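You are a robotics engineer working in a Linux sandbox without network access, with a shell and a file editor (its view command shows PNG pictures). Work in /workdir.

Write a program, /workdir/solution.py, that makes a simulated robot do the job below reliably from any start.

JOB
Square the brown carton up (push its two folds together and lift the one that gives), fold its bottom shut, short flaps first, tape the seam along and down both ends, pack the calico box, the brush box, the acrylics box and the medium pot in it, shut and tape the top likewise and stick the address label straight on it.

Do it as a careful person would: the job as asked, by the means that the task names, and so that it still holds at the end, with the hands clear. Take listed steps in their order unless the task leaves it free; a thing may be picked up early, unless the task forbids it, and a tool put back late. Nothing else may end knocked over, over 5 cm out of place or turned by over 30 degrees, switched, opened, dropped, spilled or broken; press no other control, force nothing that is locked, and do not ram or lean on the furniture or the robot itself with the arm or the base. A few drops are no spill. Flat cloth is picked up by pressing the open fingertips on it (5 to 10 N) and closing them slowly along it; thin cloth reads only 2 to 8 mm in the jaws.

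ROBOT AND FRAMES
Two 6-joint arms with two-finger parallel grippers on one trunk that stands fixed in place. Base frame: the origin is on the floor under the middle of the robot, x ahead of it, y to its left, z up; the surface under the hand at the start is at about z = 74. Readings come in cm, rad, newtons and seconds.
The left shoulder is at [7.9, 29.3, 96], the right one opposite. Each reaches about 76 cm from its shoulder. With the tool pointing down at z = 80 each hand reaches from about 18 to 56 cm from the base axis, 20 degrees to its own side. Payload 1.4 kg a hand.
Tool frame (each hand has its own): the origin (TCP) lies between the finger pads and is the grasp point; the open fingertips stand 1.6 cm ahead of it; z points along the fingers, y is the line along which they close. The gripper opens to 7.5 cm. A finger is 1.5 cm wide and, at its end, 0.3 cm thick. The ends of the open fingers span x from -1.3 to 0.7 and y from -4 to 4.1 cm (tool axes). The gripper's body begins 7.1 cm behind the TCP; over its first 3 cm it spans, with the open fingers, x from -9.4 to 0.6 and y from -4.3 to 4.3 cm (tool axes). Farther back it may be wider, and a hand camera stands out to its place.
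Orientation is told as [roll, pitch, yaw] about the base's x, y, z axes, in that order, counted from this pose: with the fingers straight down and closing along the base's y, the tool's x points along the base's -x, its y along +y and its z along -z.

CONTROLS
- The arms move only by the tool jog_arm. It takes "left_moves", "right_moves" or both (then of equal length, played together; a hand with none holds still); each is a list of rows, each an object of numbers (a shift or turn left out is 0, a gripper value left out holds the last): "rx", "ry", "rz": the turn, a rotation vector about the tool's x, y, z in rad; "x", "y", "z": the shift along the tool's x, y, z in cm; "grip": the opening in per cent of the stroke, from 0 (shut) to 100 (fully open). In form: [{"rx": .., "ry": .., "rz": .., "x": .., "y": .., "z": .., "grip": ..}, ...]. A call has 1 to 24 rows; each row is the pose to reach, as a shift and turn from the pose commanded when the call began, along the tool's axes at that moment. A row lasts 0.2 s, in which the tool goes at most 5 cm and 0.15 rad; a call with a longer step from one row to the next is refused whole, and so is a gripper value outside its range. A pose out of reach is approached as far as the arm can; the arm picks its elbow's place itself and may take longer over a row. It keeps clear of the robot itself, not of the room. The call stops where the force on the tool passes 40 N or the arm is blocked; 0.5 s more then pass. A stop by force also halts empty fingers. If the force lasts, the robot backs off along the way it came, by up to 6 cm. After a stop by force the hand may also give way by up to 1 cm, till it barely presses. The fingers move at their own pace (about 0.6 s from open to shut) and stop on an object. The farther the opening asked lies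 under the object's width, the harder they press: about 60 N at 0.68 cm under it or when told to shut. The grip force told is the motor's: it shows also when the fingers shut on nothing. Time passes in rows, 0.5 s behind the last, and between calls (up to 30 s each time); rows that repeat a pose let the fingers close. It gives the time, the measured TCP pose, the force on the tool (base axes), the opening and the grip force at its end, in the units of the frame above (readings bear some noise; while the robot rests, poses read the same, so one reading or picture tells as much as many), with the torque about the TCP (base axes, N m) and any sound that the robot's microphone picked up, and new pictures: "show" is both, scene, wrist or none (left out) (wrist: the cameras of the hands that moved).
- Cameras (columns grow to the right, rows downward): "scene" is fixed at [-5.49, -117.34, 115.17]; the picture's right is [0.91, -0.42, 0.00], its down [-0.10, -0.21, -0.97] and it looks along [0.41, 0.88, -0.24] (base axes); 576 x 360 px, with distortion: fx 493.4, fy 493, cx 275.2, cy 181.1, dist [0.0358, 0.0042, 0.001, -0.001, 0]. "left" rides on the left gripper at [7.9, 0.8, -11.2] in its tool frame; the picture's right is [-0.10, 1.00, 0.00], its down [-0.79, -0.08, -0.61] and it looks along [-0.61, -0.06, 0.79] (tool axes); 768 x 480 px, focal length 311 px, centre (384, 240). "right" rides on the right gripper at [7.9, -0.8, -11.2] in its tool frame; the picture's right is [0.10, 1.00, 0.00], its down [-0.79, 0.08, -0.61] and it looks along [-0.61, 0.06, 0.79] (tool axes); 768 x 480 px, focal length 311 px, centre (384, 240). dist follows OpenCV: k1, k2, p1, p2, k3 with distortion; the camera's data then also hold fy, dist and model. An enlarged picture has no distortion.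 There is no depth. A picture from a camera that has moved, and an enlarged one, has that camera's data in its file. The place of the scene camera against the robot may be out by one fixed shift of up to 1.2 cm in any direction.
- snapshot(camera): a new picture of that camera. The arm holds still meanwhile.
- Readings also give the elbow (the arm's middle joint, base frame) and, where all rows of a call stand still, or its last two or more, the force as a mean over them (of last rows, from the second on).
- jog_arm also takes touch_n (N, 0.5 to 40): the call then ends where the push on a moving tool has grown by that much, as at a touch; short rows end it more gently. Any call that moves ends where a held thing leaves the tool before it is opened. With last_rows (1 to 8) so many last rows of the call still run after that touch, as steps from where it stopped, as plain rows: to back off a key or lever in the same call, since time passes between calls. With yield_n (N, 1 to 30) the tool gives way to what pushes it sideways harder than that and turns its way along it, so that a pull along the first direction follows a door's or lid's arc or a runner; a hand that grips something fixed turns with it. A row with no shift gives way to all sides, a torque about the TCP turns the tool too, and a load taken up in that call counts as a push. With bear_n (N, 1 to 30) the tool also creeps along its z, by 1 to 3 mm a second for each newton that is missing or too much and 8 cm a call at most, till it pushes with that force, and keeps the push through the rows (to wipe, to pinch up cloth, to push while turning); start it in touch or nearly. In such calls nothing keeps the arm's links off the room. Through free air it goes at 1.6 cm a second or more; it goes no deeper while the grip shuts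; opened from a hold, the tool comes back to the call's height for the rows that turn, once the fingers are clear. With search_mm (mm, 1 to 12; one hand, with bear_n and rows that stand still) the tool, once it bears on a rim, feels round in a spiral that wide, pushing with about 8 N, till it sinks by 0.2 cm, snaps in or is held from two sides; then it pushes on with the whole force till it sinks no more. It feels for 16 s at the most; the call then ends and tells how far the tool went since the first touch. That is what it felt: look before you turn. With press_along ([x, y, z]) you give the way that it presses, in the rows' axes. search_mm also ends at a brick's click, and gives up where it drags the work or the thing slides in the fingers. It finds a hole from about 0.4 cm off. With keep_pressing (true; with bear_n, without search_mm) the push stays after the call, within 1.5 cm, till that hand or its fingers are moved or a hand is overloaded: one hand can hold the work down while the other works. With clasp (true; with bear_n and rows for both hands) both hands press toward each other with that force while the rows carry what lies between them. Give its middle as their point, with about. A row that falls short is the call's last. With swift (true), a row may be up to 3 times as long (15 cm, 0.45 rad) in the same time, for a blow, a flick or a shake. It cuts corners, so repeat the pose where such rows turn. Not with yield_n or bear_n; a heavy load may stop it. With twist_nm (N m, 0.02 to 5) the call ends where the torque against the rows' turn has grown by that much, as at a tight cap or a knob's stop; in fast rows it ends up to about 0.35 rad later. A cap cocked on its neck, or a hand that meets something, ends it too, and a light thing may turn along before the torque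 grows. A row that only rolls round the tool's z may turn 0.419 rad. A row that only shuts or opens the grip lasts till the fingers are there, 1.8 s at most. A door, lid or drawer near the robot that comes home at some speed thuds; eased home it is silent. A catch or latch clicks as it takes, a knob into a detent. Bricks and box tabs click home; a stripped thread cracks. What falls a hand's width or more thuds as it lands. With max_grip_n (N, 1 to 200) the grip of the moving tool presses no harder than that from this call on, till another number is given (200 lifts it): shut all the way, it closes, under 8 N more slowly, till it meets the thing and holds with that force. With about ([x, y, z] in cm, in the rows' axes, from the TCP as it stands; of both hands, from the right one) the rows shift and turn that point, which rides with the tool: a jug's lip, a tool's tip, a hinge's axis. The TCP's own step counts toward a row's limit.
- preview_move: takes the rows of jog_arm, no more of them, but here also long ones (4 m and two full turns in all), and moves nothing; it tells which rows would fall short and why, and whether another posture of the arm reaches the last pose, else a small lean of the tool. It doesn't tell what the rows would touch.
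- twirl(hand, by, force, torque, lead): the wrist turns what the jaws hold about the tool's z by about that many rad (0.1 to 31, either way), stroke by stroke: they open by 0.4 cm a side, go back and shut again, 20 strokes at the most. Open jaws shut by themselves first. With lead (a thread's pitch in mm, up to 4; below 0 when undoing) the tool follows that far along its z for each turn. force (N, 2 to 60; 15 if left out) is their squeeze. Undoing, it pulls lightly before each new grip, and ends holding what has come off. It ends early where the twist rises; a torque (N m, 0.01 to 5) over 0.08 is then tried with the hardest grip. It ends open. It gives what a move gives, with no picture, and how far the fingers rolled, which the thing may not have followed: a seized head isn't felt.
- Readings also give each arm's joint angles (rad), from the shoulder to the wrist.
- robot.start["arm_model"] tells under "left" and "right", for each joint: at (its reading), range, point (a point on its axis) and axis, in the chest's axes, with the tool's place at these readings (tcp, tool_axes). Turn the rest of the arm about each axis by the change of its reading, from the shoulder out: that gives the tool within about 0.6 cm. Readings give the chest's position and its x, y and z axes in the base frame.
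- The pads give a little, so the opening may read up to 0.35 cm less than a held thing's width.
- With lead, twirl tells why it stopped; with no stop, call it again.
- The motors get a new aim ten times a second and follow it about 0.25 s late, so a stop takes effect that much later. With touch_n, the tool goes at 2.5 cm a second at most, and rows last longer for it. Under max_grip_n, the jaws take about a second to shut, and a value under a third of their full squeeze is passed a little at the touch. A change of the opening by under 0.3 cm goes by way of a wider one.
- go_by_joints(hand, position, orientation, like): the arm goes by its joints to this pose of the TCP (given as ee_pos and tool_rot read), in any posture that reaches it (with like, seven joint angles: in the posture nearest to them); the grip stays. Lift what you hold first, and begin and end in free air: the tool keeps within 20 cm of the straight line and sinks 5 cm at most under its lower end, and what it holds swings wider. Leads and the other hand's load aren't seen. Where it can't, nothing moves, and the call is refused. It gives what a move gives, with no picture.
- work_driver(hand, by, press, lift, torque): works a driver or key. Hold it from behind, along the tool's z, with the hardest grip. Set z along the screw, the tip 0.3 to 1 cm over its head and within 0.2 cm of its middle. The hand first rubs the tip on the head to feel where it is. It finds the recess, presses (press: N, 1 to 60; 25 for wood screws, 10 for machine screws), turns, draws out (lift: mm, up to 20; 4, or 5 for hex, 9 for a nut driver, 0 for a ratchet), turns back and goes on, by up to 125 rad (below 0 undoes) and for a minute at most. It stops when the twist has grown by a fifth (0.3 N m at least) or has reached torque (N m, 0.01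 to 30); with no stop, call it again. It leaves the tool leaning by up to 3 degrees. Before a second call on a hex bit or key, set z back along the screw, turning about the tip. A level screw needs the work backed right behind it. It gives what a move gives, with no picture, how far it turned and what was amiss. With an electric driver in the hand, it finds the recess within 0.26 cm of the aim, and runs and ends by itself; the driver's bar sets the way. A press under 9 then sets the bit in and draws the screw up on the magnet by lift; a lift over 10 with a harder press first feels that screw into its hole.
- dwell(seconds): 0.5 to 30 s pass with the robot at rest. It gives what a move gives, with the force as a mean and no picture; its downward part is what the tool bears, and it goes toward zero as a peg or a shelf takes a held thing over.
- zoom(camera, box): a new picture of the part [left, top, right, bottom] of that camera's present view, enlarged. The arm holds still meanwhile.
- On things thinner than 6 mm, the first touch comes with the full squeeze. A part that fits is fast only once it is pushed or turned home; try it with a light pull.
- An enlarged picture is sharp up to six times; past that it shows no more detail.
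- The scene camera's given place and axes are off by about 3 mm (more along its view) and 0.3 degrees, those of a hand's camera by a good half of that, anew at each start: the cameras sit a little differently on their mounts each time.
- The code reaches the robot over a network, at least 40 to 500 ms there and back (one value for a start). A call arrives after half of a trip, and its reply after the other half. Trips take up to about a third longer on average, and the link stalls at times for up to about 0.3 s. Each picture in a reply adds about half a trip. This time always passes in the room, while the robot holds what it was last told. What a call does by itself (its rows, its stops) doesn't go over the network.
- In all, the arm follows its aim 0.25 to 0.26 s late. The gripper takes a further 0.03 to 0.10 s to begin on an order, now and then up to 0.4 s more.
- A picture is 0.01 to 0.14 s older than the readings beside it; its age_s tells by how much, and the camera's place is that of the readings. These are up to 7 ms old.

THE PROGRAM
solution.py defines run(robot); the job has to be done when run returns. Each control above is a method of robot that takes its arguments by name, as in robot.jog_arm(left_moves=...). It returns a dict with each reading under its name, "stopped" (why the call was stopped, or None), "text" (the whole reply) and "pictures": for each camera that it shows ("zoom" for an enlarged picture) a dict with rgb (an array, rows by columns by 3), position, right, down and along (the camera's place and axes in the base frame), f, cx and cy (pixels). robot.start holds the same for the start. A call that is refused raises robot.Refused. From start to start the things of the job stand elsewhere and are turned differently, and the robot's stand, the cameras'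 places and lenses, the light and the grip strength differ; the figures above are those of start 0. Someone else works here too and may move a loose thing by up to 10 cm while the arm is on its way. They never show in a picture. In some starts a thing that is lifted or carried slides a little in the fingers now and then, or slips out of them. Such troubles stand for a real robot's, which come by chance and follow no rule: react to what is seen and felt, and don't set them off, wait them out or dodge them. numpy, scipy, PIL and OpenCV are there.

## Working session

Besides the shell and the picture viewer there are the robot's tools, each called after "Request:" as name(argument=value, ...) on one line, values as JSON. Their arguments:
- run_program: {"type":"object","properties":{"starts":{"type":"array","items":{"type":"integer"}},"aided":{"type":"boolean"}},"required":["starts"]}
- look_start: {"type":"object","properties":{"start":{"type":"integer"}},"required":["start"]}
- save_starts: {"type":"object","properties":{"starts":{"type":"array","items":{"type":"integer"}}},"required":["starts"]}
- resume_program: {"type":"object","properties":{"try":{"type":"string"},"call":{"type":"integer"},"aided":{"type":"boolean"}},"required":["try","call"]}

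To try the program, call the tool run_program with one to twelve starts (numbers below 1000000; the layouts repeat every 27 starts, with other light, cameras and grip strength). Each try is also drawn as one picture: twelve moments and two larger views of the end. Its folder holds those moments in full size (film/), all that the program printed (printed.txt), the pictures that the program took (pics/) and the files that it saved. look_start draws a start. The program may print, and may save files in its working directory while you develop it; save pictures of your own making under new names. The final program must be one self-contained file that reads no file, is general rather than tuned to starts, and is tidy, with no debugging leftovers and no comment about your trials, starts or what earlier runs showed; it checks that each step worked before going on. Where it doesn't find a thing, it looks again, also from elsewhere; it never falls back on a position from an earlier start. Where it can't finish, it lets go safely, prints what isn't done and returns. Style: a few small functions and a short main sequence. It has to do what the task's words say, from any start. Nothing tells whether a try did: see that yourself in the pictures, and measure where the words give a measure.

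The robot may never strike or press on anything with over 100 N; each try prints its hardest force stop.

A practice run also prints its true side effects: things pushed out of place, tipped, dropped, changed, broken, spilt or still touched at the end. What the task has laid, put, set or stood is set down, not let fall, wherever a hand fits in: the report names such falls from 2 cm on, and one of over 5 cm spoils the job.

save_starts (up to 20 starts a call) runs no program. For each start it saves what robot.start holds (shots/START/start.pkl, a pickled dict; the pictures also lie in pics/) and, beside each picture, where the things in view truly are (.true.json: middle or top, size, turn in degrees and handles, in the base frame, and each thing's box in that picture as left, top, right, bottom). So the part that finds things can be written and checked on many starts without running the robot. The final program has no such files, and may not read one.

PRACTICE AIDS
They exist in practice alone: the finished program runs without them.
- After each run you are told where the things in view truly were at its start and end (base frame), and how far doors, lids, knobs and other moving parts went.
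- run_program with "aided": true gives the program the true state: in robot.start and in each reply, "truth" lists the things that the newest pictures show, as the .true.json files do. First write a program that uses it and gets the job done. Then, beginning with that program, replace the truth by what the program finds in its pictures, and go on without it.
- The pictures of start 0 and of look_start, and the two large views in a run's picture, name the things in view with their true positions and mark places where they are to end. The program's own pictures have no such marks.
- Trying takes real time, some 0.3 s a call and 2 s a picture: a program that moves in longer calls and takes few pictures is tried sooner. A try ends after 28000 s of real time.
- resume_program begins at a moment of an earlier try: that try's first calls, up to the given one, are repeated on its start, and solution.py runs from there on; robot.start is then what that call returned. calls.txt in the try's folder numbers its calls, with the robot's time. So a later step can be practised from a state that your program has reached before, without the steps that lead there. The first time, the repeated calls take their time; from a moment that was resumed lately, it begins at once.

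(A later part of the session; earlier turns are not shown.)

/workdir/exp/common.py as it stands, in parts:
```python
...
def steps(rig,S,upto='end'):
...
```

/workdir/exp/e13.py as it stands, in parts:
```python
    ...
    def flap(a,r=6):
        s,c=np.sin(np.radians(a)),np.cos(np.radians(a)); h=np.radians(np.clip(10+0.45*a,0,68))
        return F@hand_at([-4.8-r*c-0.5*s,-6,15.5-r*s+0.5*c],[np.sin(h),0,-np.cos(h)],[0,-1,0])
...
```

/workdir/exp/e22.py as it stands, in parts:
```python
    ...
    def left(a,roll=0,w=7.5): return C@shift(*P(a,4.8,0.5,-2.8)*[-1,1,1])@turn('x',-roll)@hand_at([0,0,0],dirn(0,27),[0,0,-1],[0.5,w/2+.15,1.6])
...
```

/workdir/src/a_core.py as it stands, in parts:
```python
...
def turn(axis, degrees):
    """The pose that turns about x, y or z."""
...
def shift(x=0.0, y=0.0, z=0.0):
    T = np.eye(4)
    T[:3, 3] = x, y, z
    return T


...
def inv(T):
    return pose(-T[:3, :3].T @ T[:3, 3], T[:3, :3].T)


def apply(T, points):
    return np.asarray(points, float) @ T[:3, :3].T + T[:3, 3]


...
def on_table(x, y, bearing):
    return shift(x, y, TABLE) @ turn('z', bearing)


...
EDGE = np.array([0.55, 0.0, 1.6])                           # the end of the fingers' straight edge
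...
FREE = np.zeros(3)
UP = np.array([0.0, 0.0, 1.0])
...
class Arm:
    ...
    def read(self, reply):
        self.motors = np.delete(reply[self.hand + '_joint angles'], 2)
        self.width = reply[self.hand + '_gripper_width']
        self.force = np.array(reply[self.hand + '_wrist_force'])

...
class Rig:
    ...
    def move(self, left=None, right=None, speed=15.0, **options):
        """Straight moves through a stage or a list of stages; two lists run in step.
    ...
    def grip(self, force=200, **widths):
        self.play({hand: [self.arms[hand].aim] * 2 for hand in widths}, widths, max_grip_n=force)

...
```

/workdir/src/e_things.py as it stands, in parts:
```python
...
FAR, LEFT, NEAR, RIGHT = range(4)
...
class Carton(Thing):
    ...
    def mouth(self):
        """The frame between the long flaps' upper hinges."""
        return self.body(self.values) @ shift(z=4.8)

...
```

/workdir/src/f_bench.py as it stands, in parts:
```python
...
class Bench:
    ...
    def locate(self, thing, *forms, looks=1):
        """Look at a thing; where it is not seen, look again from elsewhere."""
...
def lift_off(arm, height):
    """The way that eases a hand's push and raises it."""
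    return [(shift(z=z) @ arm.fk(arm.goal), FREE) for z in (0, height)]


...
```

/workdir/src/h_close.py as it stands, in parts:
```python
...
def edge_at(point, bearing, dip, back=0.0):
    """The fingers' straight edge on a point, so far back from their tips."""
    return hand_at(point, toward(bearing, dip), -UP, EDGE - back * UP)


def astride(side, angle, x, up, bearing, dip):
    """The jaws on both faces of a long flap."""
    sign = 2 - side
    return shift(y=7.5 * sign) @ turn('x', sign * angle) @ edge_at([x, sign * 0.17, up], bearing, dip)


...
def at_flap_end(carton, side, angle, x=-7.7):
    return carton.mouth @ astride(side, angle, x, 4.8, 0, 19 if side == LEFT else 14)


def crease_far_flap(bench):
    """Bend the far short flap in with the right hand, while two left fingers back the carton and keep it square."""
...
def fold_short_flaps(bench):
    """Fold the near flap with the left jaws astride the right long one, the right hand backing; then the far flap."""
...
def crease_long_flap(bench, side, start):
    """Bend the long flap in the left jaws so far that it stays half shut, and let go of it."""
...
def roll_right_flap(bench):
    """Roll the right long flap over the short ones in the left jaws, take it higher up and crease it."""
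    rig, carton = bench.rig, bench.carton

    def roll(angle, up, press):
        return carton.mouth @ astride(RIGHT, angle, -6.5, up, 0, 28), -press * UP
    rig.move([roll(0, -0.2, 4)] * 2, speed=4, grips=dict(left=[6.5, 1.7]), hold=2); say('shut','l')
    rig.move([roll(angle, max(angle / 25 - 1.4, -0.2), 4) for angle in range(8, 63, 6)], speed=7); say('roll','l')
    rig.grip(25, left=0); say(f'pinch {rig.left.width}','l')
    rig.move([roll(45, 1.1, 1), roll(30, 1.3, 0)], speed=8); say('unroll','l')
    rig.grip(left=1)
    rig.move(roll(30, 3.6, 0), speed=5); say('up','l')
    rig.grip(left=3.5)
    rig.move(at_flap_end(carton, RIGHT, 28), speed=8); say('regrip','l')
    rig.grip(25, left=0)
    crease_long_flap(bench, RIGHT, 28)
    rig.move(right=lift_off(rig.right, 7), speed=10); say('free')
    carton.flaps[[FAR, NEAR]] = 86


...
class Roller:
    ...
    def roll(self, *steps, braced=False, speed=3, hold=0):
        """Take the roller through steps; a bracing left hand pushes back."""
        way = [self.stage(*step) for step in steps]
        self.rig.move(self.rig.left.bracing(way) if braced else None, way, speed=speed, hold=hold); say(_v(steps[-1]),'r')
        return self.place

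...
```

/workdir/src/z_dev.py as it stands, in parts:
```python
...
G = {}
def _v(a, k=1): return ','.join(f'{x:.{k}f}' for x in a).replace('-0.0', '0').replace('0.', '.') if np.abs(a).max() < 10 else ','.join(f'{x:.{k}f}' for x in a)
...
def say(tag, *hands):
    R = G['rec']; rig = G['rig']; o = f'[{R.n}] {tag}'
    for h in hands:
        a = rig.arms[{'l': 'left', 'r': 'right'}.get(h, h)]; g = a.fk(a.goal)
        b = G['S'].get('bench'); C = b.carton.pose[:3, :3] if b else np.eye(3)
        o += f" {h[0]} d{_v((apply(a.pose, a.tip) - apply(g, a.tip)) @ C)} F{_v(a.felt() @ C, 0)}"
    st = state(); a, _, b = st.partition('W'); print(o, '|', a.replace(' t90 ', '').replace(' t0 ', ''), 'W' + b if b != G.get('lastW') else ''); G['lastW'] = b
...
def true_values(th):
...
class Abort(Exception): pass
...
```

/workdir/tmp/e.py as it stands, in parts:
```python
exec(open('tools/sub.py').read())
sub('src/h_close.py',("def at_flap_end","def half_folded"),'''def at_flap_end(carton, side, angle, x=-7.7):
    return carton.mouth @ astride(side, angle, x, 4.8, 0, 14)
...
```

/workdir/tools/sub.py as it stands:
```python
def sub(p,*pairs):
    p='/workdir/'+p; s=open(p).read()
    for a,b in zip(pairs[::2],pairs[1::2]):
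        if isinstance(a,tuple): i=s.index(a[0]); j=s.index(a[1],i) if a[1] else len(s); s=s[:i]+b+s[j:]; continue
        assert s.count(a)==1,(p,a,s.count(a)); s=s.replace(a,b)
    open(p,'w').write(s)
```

View /workdir/tmp/a.png

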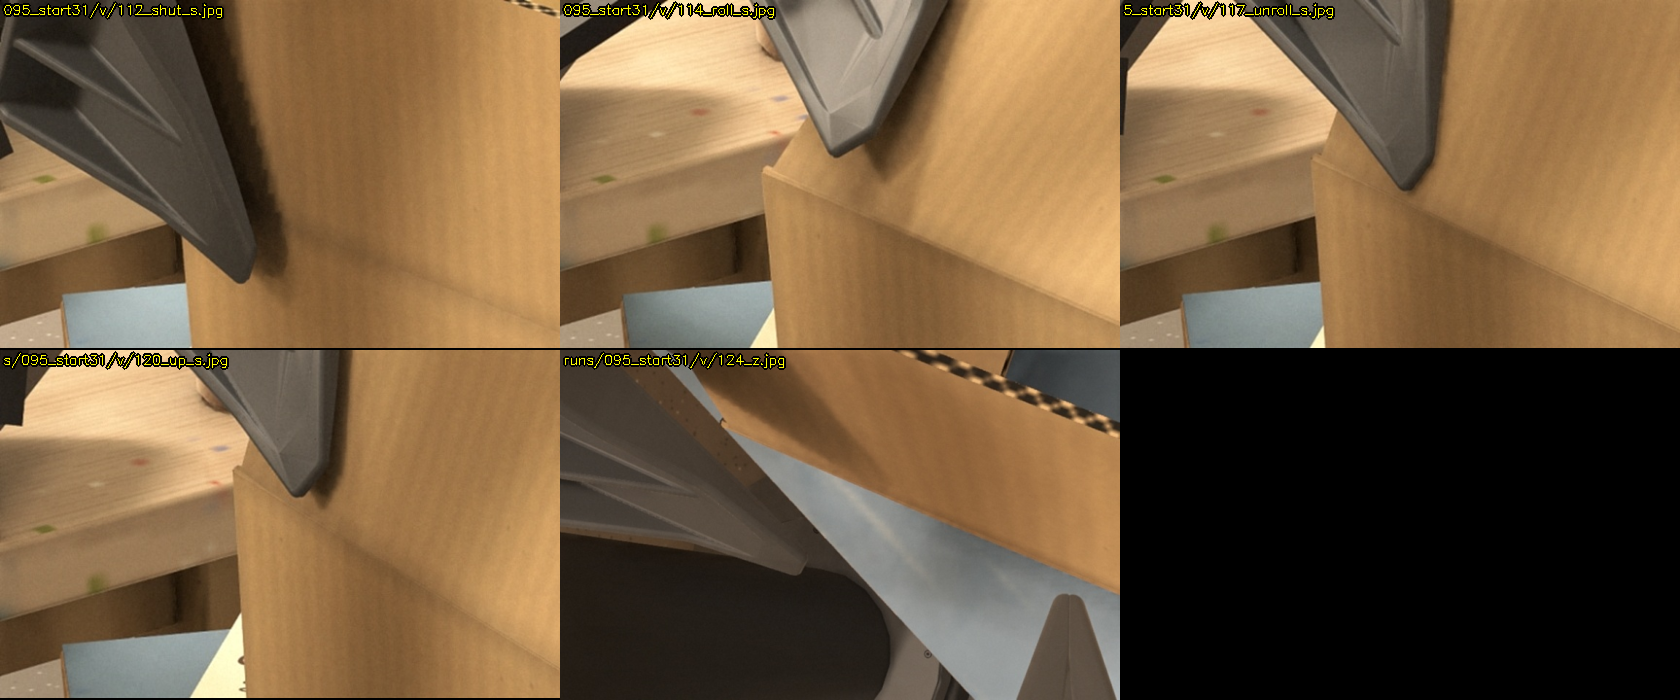

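```bash
cd /workdir && cat > tmp/p.py <<'E'
exec(open('tools/sub.py').read())
sub('src/h_close.py',
("    def roll(angle, up, press):","    rig.grip(25, left=0); say(f'pinch"),
'''    def roll(angle, up, press, inward=0):
        """Turned inward, the fingertip keeps out of the gap beside the near flap."""
        return carton.mouth @ astride(RIGHT, angle, -6.5, up, inward, 28) @ shift(y=inward / 27), -press * UP
    rig.move([roll(0, 0, 4, 15)] * 2, speed=4, grips=dict(left=[6.5, 1.9]), hold=2); say('shut','l')
    rig.move([roll(angle, max(angle / 25 - 1.2, 0), 4, min(15, 31 - angle / 2)) for angle in range(8, 63, 6)], speed=7); say('roll','l')
''')
E
python3 tmp/p.py; cat > exp/w2.py <<'E'
def experiment(rig,S):
    global fold_long_flaps
    def fold_long_flaps(b): raise Abort()
    steps(rig,S,'end')
E
./mk exp/w2.py runs/093_start31/ck_stand3.pkl; ./mk exp/w2.py runs/093_start31/ck_stand1.pkl
```

```text
10:43:20
## dry resume
   close_carton>roll_right_flap 376 lC -0.0 body-carton4 @20/20
EXC Abort() experiment:1947 > steps:1942 > persevere:1739 > <lambda>:1729 > close_carton:1587 > fold_long_flaps:1946
end 391 calls 66 s real 2 cpu 2
10:43:22
## dry resume
   close_carton>fold_short_flaps 105 rC 0.3 body-carton10 @2/2
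   close_carton>fold_short_flaps 106 rC 0.3 body-carton10 @2/10
   close_carton>roll_right_flap 110 lC -0.0 body-carton4 @20/20
EXC Abort() experiment:1947 > steps:1942 > persevere:1739 > <lambda>:1726 > close_carton:1587 > fold_long_flaps:1946
end 125 calls 67 s real 2 cpu 2
```

Request:
resume_program(try="093_start31", call=98, aided=true)

```text
start 31: the program ran to its end; ended at 325 s after 28 calls; force stops 0; side effects: none; picture: runs/096_start31/film.png
truly, at the start (base frame, cm): brown carton middle [51.8, -21.8, 74.2], turned -84.0 degrees; calico box middle [42.9, -4.7, 75.8], turned 13.0 degrees; brown carton inside top [47.6, -22.2, 81.8], turned -84.0 degrees; brush box middle [41.3, 4.4, 75.0], turned 34.0 degrees; acrylics box middle [39.2, 19.9, 75.7], turned 48.0 degrees; medium pot middle [54.2, 11.6, 75.9], turned -47.0 degrees; address label middle [61.1, 2.8, 81.5], turned -57.0 degrees; used flat brush middle [25.1, 47.0, 84.6], turned -45.0 degrees; used round brush middle [24.1, 46.7, 84.1], turned -45.0 degrees; used filbert brush middle [25.2, 48.2, 83.6], turned -45.0 degrees; brown brush pot middle [23.3, 48.8, 80.2], turned -45.0 degrees; brown carton left bottom flap middle [43.2, -19.2, 74.8], turned to 0.0 degrees (shut 90.0, open 0.0); brown carton front bottom flap middle [43.2, -22.7, 74.2], turned to 0.0 degrees (shut 90.0, open 0.0); brown carton left wall middle [51.4, -18.3, 74.8], turned to 2.0 degrees (shut 90.0, open 0.0); brown carton back bottom flap middle [44.9, -37.6, 75.1], turned to 0.0 degrees (shut 90.0, open 0.0); brown carton right bottom flap middle [45.7, -41.1, 74.4], turned to -0.0 degrees (shut 90.0, open 0.0)
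truly, at the end (base frame, cm): brown carton middle [40.8, -19.1, 86.4], turned -46.0 degrees; calico box middle [29.4, 14.1, 75.8], turned 89.0 degrees; brush box middle [41.3, 4.4, 75.0], turned 34.0 degrees; acrylics box middle [39.2, 19.9, 75.7], turned 48.0 degrees; medium pot middle [54.2, 11.6, 75.9], turned -47.0 degrees; address label middle [61.1, 2.8, 81.5], turned -57.0 degrees; brown carton front bottom flap middle [42.1, -17.8, 94.6], turned to 28.6 degrees (shut 90.0, open 0.0); brown carton left bottom flap middle [41.2, -8.4, 91.2], turned to 83.7 degrees (shut 90.0, open 0.0); brown carton right bottom flap middle [51.4, -19.1, 91.2], turned to 84.7 degrees (shut 90.0, open 0.0); brown carton back bottom flap middle [51.9, -8.3, 95.0], turned to -1.2 degrees (shut 90.0, open 0.0); used round brush middle [24.1, 46.7, 84.1], turned -45.0 degrees; used flat brush middle [25.1, 47.0, 84.6], turned -45.0 degrees; used filbert brush middle [25.2, 48.2, 83.6], turned -45.0 degrees; brown carton left wall middle [38.6, -5.7, 86.4], turned to 90.2 degrees (shut 90.0, open 0.0); brown carton right wall middle [54.1, -21.8, 86.4], turned to 90.2 degrees (shut 90.0, open 0.0); brown brush pot middle [23.3, 48.8, 80.2], turned -45.0 degrees
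truly, parts that move: brown carton left bottom flap turns from 90 (shut) to 0 (open) degrees: 0 at the start, 0 to 96.9 on the way, 83.7 at the end; brown carton front bottom flap turns from 90 (shut) to 0 (open) degrees: 0 at the start, 0 to 59.6 on the way, 28.6 at the end; brown carton left wall turns from 90 (shut) to 0 (open) degrees: 2 at the start, 2 to 90.2 on the way, 90.2 at the end; brown carton back bottom flap turns from 90 (shut) to 0 (open) degrees: 0 at the start, -1.4 to 0 on the way, -1.2 at the end; brown carton right bottom flap turns from 90 (shut) to 0 (open) degrees: -0 at the start, -0 to 115.3 on the way, 84.7 at the end; brown carton right wall turns from 90 (shut) to 0 (open) degrees: 92.2 at the start, 87.1 to 92.5 on the way, 90.2 at the end; brown carton right top flap turns from 90 (shut) to 0 (open) degrees: 0 at the start, 0 to 0 on the way, 0 at the end; brown carton front top flap turns from 90 (shut) to 0 (open) degrees: 0.1 at the start, -0.3 to 0.4 on the way, 0.2 at the end
```

```bash
cd /workdir && ./lg | tail -14
```

```text
[110] both l d0,.1,-.1 F2,-0,-6 r d-.5,-.2,-.8 F1,-0,-2 | t90  W88 F 100 0 96 -0
[111] shut l d-.2,.2,-.4 F0,-0,-4 | t90  W88 F 100 0 97 -0
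[112] roll l d-.3,-.5,.3 F-2,2,-2 | t90  W91 F 100 0 89 46
[113] pinch 0.31 l d-.3,-.3,-.4 F-1,1,-3 | t90  W91 F 101 0 90 60
[114] unroll l d.1,0,-.5 F-2,1,1 | t90  W91 F 101 0 85 28
[116] up l d-.6,.1,-1.7 F-2,1,2 | t90  W92 F 102 0 84 22
[118] regrip l d-1.1,-.8,-2.6 F2,1,1 | t91  W92 F 102 0 80 13
[120] 77 l d-.5,-.9,.7 F3,-0,-0 r d-.7,1.4,.0 F1,-1,-2 | t94  W92 F 112 -1 86 57
[122] open l d-.1,-.1,-.2 F-3,1,1 | t90  W90 F 93 -1 84 29
[123] off l d.2,-.5,.9 F-4,2,0 | t90  W90 F 94 -1 84 29
[124] free | t90  W90 F 85 -1 84 29
[126] fc  s0.94 46.1,-14.0,-45.5,90.4 87,0,87,29 err -.3,-.2,.6,.2 90 F 85 -1 84 29
EXC Abort() experiment:1947 > steps:1942 > persevere:1739 > <lambda>:1726 > close_carton:1587 > fold_long_flaps:1946
end 126 calls 325 s real 75 cpu 2
```

```bash
cd /workdir && cat > exp/w1.py <<'E'
def rel(tag):
    b=G['S']['bench']; a=b.rig.left; tv=true_values(b.carton); K=on_table(*tv[:3])@shift(0,-7.5,b.carton.mouth[2,3]-74)
    T=inv(K)@a.pose; say(f"{tag} tip {_v(apply(T,EDGE+[0,a.width/2,0]))} yaw {np.degrees(np.arcsin(-T[0,1])):.0f} roll {np.degrees(np.arcsin(-T[2,1])):.0f}",'l')
def experiment(rig,S):
    bench=S['bench']; carton=bench.carton
    bench.locate(carton); crease_far_flap(bench); fold_short_flaps(bench)
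    def roll(angle, up, press, inward=0):
        return carton.mouth @ astride(RIGHT, angle, -6.5, up, inward, 28) @ shift(y=inward / 27), -press * UP
    rig.move([roll(0, 0, 4, 18)] * 2, speed=4, grips=dict(left=[6.5, 1.9]), hold=2); rel('shut')
    for a0 in (8,20,32,44,56):
        rig.move([roll(angle, max(angle / 25 - 1.2, 0), 4, 18) for angle in (a0,a0+6)], speed=7); rel('roll')
    rig.move([roll(45, 1.1, 1,18), roll(28, 1.3, 0,18)], speed=8); rel('unroll')
    rig.grip(left=3); rel('open')
    rig.move([roll(24, 3.6, 0,12),at_flap_end(carton, RIGHT, 22)], speed=5); rel('regrip')
    rig.grip(25, left=0)
    crease_long_flap(bench, RIGHT, 22)
E
./mk exp/w1.py runs/093_start31/ck_stand1.pkl nodry
```

```text
10:45:30
```

Request:
resume_program(try="093_start31", call=98, aided=true)

```text
start 31: the program ran to its end; ended at 317 s after 26 calls; force stops 0; side effects: kit carton right bottom is still touched; picture: runs/097_start31/film.png
truly, at the start (base frame, cm): brown carton middle [51.8, -21.8, 74.2], turned -84.0 degrees; calico box middle [42.9, -4.7, 75.8], turned 13.0 degrees; brown carton inside top [47.6, -22.2, 81.8], turned -84.0 degrees; brush box middle [41.3, 4.4, 75.0], turned 34.0 degrees; acrylics box middle [39.2, 19.9, 75.7], turned 48.0 degrees; medium pot middle [54.2, 11.6, 75.9], turned -47.0 degrees; address label middle [61.1, 2.8, 81.5], turned -57.0 degrees; used flat brush middle [25.1, 47.0, 84.6], turned -45.0 degrees; used round brush middle [24.1, 46.7, 84.1], turned -45.0 degrees; used filbert brush middle [25.2, 48.2, 83.6], turned -45.0 degrees; brown brush pot middle [23.3, 48.8, 80.2], turned -45.0 degrees; brown carton left bottom flap middle [43.2, -19.2, 74.8], turned to 0.0 degrees (shut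 90.0, open 0.0); brown carton front bottom flap middle [43.2, -22.7, 74.2], turned to 0.0 degrees (shut 90.0, open 0.0); brown carton left wall middle [51.4, -18.3, 74.8], turned to 2.0 degrees (shut 90.0, open 0.0); brown carton back bottom flap middle [44.9, -37.6, 75.1], turned to 0.0 degrees (shut 90.0, open 0.0); brown carton right bottom flap middle [45.7, -41.1, 74.4], turned to -0.0 degrees (shut 90.0, open 0.0)
truly, at the end (base frame, cm): brown carton middle [40.7, -20.8, 87.8], turned -49.0 degrees; calico box middle [29.4, 14.1, 75.8], turned 89.0 degrees; brown carton inside top [46.8, -15.5, 91.2], turned -49.0 degrees; brush box middle [41.3, 4.4, 75.0], turned 34.0 degrees; acrylics box middle [39.2, 19.9, 75.7], turned 48.0 degrees; medium pot middle [54.2, 11.6, 75.9], turned -47.0 degrees; address label middle [61.1, 2.8, 81.5], turned -57.0 degrees; brown carton right bottom flap middle [51.3, -21.0, 90.9], turned to 98.6 degrees (shut 90.0, open 0.0); brown carton right wall middle [53.6, -24.0, 87.0], turned to 92.1 degrees (shut 90.0, open 0.0); brown carton back bottom flap middle [52.6, -9.7, 94.8], turned to -1.0 degrees (shut 90.0, open 0.0); brown carton back wall middle [51.8, -10.4, 86.3], turned to 87.9 degrees (shut 90.0, open 0.0); brown carton front bottom flap middle [42.3, -19.3, 96.0], turned to 20.7 degrees (shut 90.0, open 0.0); brown carton right top flap middle [52.9, -24.6, 78.9], turned to 0.0 degrees (shut 90.0, open 0.0); brown carton back top flap middle [50.9, -11.2, 77.7], turned to 5.4 degrees (shut 90.0, open 0.0); brown carton front top flap middle [40.0, -21.4, 79.3], turned to 0.3 degrees (shut 90.0, open 0.0); label feeder middle [64.3, 4.8, 77.7], turned -57.0 degrees
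truly, parts that move: brown carton left bottom flap turns from 90 (shut) to 0 (open) degrees: 0 at the start, 0 to 106.7 on the way, 76.5 at the end; brown carton front bottom flap turns from 90 (shut) to 0 (open) degrees: 0 at the start, -0.1 to 49.7 on the way, 20.7 at the end; brown carton left wall turns from 90 (shut) to 0 (open) degrees: 2 at the start, 2 to 92.6 on the way, 92.1 at the end; brown carton back bottom flap turns from 90 (shut) to 0 (open) degrees: 0 at the start, -1 to 0 on the way, -1 at the end; brown carton right bottom flap turns from 90 (shut) to 0 (open) degrees: -0 at the start, -0 to 118.4 on the way, 98.6 at the end; brown carton right wall turns from 90 (shut) to 0 (open) degrees: 92.2 at the start, 87.1 to 92.6 on the way, 92.1 at the end; brown carton right top flap turns from 90 (shut) to 0 (open) degrees: 0 at the start, 0 to 0 on the way, 0 at the end; brown carton front top flap turns from 90 (shut) to 0 (open) degrees: 0.1 at the start, 0.1 to 0.3 on the way, 0.3 at the end
```

```bash
cd /workdir && ./lg | tail -15
```

```text
[108] near l d-.1,.4,0 F1,-0,-5 r d.3,0,-.6 F-0,-0,2 | C.4,1.0 y-1 W88 F 62 0 95 -0
[110] both l d-.1,.4,-.1 F1,-0,-5 r d-.7,-.4,-.4 F1,0,-2 | C.4,.9 y-1 W88 F 95 0 96 -0
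[111] shut tip -7.7,1.0,-.3 yaw 19 roll -1 l d-.2,.4,-.3 F1,-0,-4 | C.4,.8 y-0 W88 F 95 0 97 -0
[112] roll tip -7.5,.5,-.7 yaw 18 roll 13 l d-.1,0,-.3 F-0,0,-4 | C.5,.8 y-0 W88 F 95 0 103 2
[113] roll tip -7.5,.0,-.8 yaw 17 roll 23 l d-.1,-.3,-.2 F2,-0,-5 | C.5,.9 y-1 W88 F 95 0 105 12
[114] roll tip -7.5,-.1,-.7 yaw 17 roll 34 l d-.2,-.4,-.2 F0,-0,-4 | C.5,.9 y-1 W88 F 95 0 106 23
[115] roll tip -7.4,-.1,-.8 yaw 18 roll 45 l d-.3,-.3,-.2 F-1,1,-2 | C.4,1.2 y-2 W88 F 95 0 107 36
[116] roll tip -7.5,-.2,-.8 yaw 18 roll 56 l d-.3,-.5,-.2 F-2,2,-2 | C.5,1.3 y-2 W88 F 95 0 105 50
[117] unroll tip -6.9,-.2,.2 yaw 16 roll 28 l d.2,-.8,-.3 F-5,2,3 | C.0,1.2 y1 W90 F 97 0 97 14
[118] open tip -6.7,.1,0 yaw 17 roll 27 l d.2,-.6,-.3 F-4,2,2 | C-.1,1.5 y-1 W92 F 97 0 97 13
[119] regrip tip -8.3,1.6,3.3 yaw -0 roll 22 l d-.3,-.1,-.7 F1,-0,0 | C.2,1.3 y1 W92 F 96 0 74 16
[121] 77 l d.4,.9,4.9 F2,-2,-6 r d.7,.6,-.3 F-1,-1,-1 | C1.0,2.1 y-10 t98  W93 F 97 -1 77 24
[123] open l d.3,.5,.4 F-2,-0,1 | C1.2,.4 y-7 t96  W92 F 99 -1 77 21
[124] off l d.1,-.5,.7 F-3,2,-0 | C1.2,.4 y-7 t96  W92 F 99 -1 76 21
end 124 calls 317 s real 62 cpu 1
```

```bash
cd /workdir && python3 - <<'E'
s=open('exp/w1.py').read(); s=s[:s.index("    rig.move([roll(0, 0, 4, 18)]")]+'''    rig.move([roll(0, 0.3, 4, 18)] * 2, speed=4, grips=dict(left=[6.5, 1.9]), hold=2); rel('shut')
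    for A in ((8,16,24),(32,40,48),(56,64),(72,),(80,),(85,)):
        rig.move([roll(angle, 0.3+angle/80, 4, 18) for angle in A], speed=7); rel('roll')
    rig.move([roll(a, 0.3+a/80, 4,18) for a in (72,64,56,48,40)], speed=8); rel('unroll')
    rig.grip(left=3.5); rel('open')
    rig.move([roll(38, 2.5, 0,18)], speed=5); rel('up')
    rig.move([at_flap_end(carton, RIGHT, 36,-14)], speed=8); rel('off')
    rig.move(right=lift_off(rig.right, 7), speed=10); say('free')
'''
open('exp/w1.py','w').write(s.replace("angle, -6.5, up","angle, -6.2, up"))
E
./mk exp/w1.py runs/093_start31/ck_stand1.pkl nodry
```

```text
10:47:53
```

Request:
resume_program(try="093_start31", call=98, aided=true)

```text
start 31: the program ran to its end; ended at 310 s after 25 calls; force stops 0; side effects: kit carton is still touched; kit carton front bottom is still touched; kit carton left bottom is still touched; picture: runs/098_start31/film.png
truly, at the start (base frame, cm): brown carton middle [51.8, -21.8, 74.2], turned -84.0 degrees; calico box middle [42.9, -4.7, 75.8], turned 13.0 degrees; brown carton inside top [47.6, -22.2, 81.8], turned -84.0 degrees; brush box middle [41.3, 4.4, 75.0], turned 34.0 degrees; acrylics box middle [39.2, 19.9, 75.7], turned 48.0 degrees; medium pot middle [54.2, 11.6, 75.9], turned -47.0 degrees; address label middle [61.1, 2.8, 81.5], turned -57.0 degrees; used flat brush middle [25.1, 47.0, 84.6], turned -45.0 degrees; used round brush middle [24.1, 46.7, 84.1], turned -45.0 degrees; used filbert brush middle [25.2, 48.2, 83.6], turned -45.0 degrees; brown brush pot middle [23.3, 48.8, 80.2], turned -45.0 degrees; brown carton left bottom flap middle [43.2, -19.2, 74.8], turned to 0.0 degrees (shut 90.0, open 0.0); brown carton front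 bottom flap middle [43.2, -22.7, 74.2], turned to 0.0 degrees (shut 90.0, open 0.0); brown carton left wall middle [51.4, -18.3, 74.8], turned to 2.0 degrees (shut 90.0, open 0.0); brown carton back bottom flap middle [44.9, -37.6, 75.1], turned to 0.0 degrees (shut 90.0, open 0.0); brown carton right bottom flap middle [45.7, -41.1, 74.4], turned to -0.0 degrees (shut 90.0, open 0.0)
truly, at the end (base frame, cm): brown carton middle [37.0, -13.1, 87.7], turned -45.0 degrees; brush box middle [39.5, 7.3, 75.0], turned 29.0 degrees; acrylics box middle [39.2, 19.9, 75.7], turned 48.0 degrees; medium pot middle [54.2, 11.6, 75.9], turned -47.0 degrees; address label middle [61.1, 2.8, 81.5], turned -57.0 degrees; brown carton front bottom flap middle [38.6, -11.7, 95.9], turned to 22.6 degrees (shut 90.0, open 0.0); brown carton right bottom flap middle [47.9, -12.7, 91.8], turned to 84.5 degrees (shut 90.0, open 0.0); brown carton right wall middle [50.3, -15.5, 86.9], turned to 90.7 degrees (shut 90.0, open 0.0); brown carton back bottom flap middle [48.3, -1.8, 95.1], turned to 0.0 degrees (shut 90.0, open 0.0); brown carton front top flap middle [36.5, -13.5, 79.1], turned to 0.0 degrees (shut 90.0, open 0.0); brown carton back wall middle [47.7, -2.1, 86.5], turned to 89.3 degrees (shut 90.0, open 0.0); brown carton right top flap middle [49.8, -15.9, 78.7], turned to 0.0 degrees (shut 90.0, open 0.0); label feeder middle [64.3, 4.8, 77.7], turned -57.0 degrees; carton leaflet middle [85.6, -22.7, 87.3], turned -74.0 degrees; red tape gun middle [55.4, -50.6, 76.9], turned 43.0 degrees
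truly, parts that move: brown carton left bottom flap turns from 90 (shut) to 0 (open) degrees: 0 at the start, 0 to 107.1 on the way, 87.7 at the end; brown carton front bottom flap turns from 90 (shut) to 0 (open) degrees: 0 at the start, -0.1 to 62.8 on the way, 22.6 at the end; brown carton left wall turns from 90 (shut) to 0 (open) degrees: 2 at the start, 2 to 92.4 on the way, 90.7 at the end; brown carton back bottom flap turns from 90 (shut) to 0 (open) degrees: 0 at the start, 0 to 0 on the way, 0 at the end; brown carton right bottom flap turns from 90 (shut) to 0 (open) degrees: -0 at the start, -0 to 118.1 on the way, 84.5 at the end; brown carton right wall turns from 90 (shut) to 0 (open) degrees: 92.2 at the start, 87.1 to 92.4 on the way, 90.7 at the end; brown carton right top flap turns from 90 (shut) to 0 (open) degrees: 0 at the start, 0 to 0 on the way, 0 at the end; brown carton front top flap turns from 90 (shut) to 0 (open) degrees: 0.1 at the start, 0 to 1.2 on the way, 0 at the end
```

```bash
cd /workdir && ./lg | tail -15
```

```text
[108] near l d0,.1,0 F2,-0,-5 r d.2,-.1,-.6 F-0,-0,2 | C.3,1.0 y-0 W88 F 63 0 94 -0
[110] both l d0,.1,0 F2,-0,-5 r d-.7,-.4,.4 F1,0,-4 | C.3,1.0 y-0 W88 F 88 0 95 -0
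[111] shut tip -7.5,.8,-.2 yaw 18 roll -2 l d-.4,.2,-.5 F2,-0,-4 | C.3,.9 y1 W87 F 90 0 96 -0
[112] roll tip -7.5,.2,-.7 yaw 17 roll 21 l d-.5,-.3,-.7 F2,-0,-5 | C.4,1.0 y0 W88 F 90 0 102 10
[113] roll tip -7.4,-.1,-.6 yaw 18 roll 43 l d-.5,-.3,-.2 F0,0,-3 | C.3,1.4 y-1 W88 F 90 0 104 34
[114] roll tip -7.3,-.2,-.8 yaw 17 roll 58 l d-.3,-.3,-.1 F-1,1,-2 | C.4,1.4 y-1 W89 F 91 0 104 51
[115] roll tip -7.3,-.3,-.4 yaw 16 roll 65 l d-.2,-.4,.5 F-0,0,-4 | C.5,1.5 y-1 W89 F 91 0 99 58
[116] roll tip -7.1,-.2,-.2 yaw 15 roll 70 l d.1,-.1,1.0 F-2,1,-2 | C.6,1.5 y-1 W90 F 91 0 99 62
[117] roll tip -7.1,0,.1 yaw 14 roll 73 l d.3,.1,1.5 F-4,1,-2 | C.7,1.7 y0 t91  W90 F 92 0 107 63
[119] unroll tip -6.9,.1,-.1 yaw 17 roll 41 l d.5,.1,.2 F1,0,-7 | C.7,1.5 y0 W92 F 92 0 95 29
[120] open tip -6.9,-.1,-.8 yaw 19 roll 40 l d.3,-.2,-.1 F-0,1,-5 | C.5,1.8 y-2 W92 F 92 0 103 28
[121] up tip -6.7,.1,-.4 yaw 22 roll 38 l d0,-.3,-1.1 F-2,2,0 | C.2,2.2 y-4 W92 F 92 0 102 23
[122] off tip -7.1,.2,1.4 yaw 4 roll 38 l d-.6,.2,-1.5 F11,-3,-4 | C-7.1,3.6 y-3 t94  W91 F 85 0 88 22
[123] free | C-7.2,3.6 y-3 t94  W91 F 84 0 88 23
end 123 calls 310 s real 73 cpu 2
```

```bash
cd /workdir && python3 - <<'E'
s=open('exp/w1.py').read(); s=s[:s.index("    def roll(")]+'''    def fork(roll, width, press):
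        return (carton.mouth @ shift(-11.2, -3.2, roll / 80) @ turn('x', -roll) @ edge_at([0, -width / 2, 0], 0, 14, 3.8)), -press * UP
    rig.move([fork(10,7,4), fork(20,7.5,7), fork(35,7.5,7)], speed=6, grips=dict(left=7.5), hold=2); rel('fork')
    for r,w0,w,p in ((45,7.1,5.5,8),(55,5.1,3.5,8),(66,3.1,1.8,6),(77,1.4,0,3)):
        rig.move(fork(r,w,p), speed=3, grips=dict(left=[w0,w]), max_grip_n=25, hold=0); rel(f'roll {rig.left.width}')
    rig.grip(25,left=0); rel('pinch')
    rig.move([(carton.mouth @ astride(RIGHT, angle, -7.5, 3.5, 0, 14), FREE) for angle in range(70, 39, -5)], speed=8); rel('back')
    rig.grip(left=4.5); rel('open')
    rig.move([at_flap_end(carton, RIGHT, 38,-14)], speed=8); rel('off')
    rig.move(right=lift_off(rig.right, 7), speed=10); say('free')
'''
open('exp/w1.py','w').write(s)
open('exp/w1d.py','w').write(s+'\ndef rel(t): pass\n')
E
./mk exp/w1d.py runs/093_start31/ck_stand3.pkl; ./mk exp/w1d.py runs/093_start31/ck_stand1.pkl; ./mk exp/w1.py runs/093_start31/ck_stand1.pkl nodry
```

```text
10:51:35
## dry resume
    376 blockl 1.1 F9
    377 blockl 0.3 F14
    378 blockl 0.5 F14
end 385 calls 51 s real 1 cpu 1
10:51:37
## dry resume
   fold_short_flaps 105 rC 0.3 body-carton10 @2/2
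   fold_short_flaps 106 rC 0.3 body-carton10 @2/10
    111 blockl 0.2 F15
    112 blockl 0.5 F15
end 119 calls 52 s real 1 cpu 2
10:51:39
```

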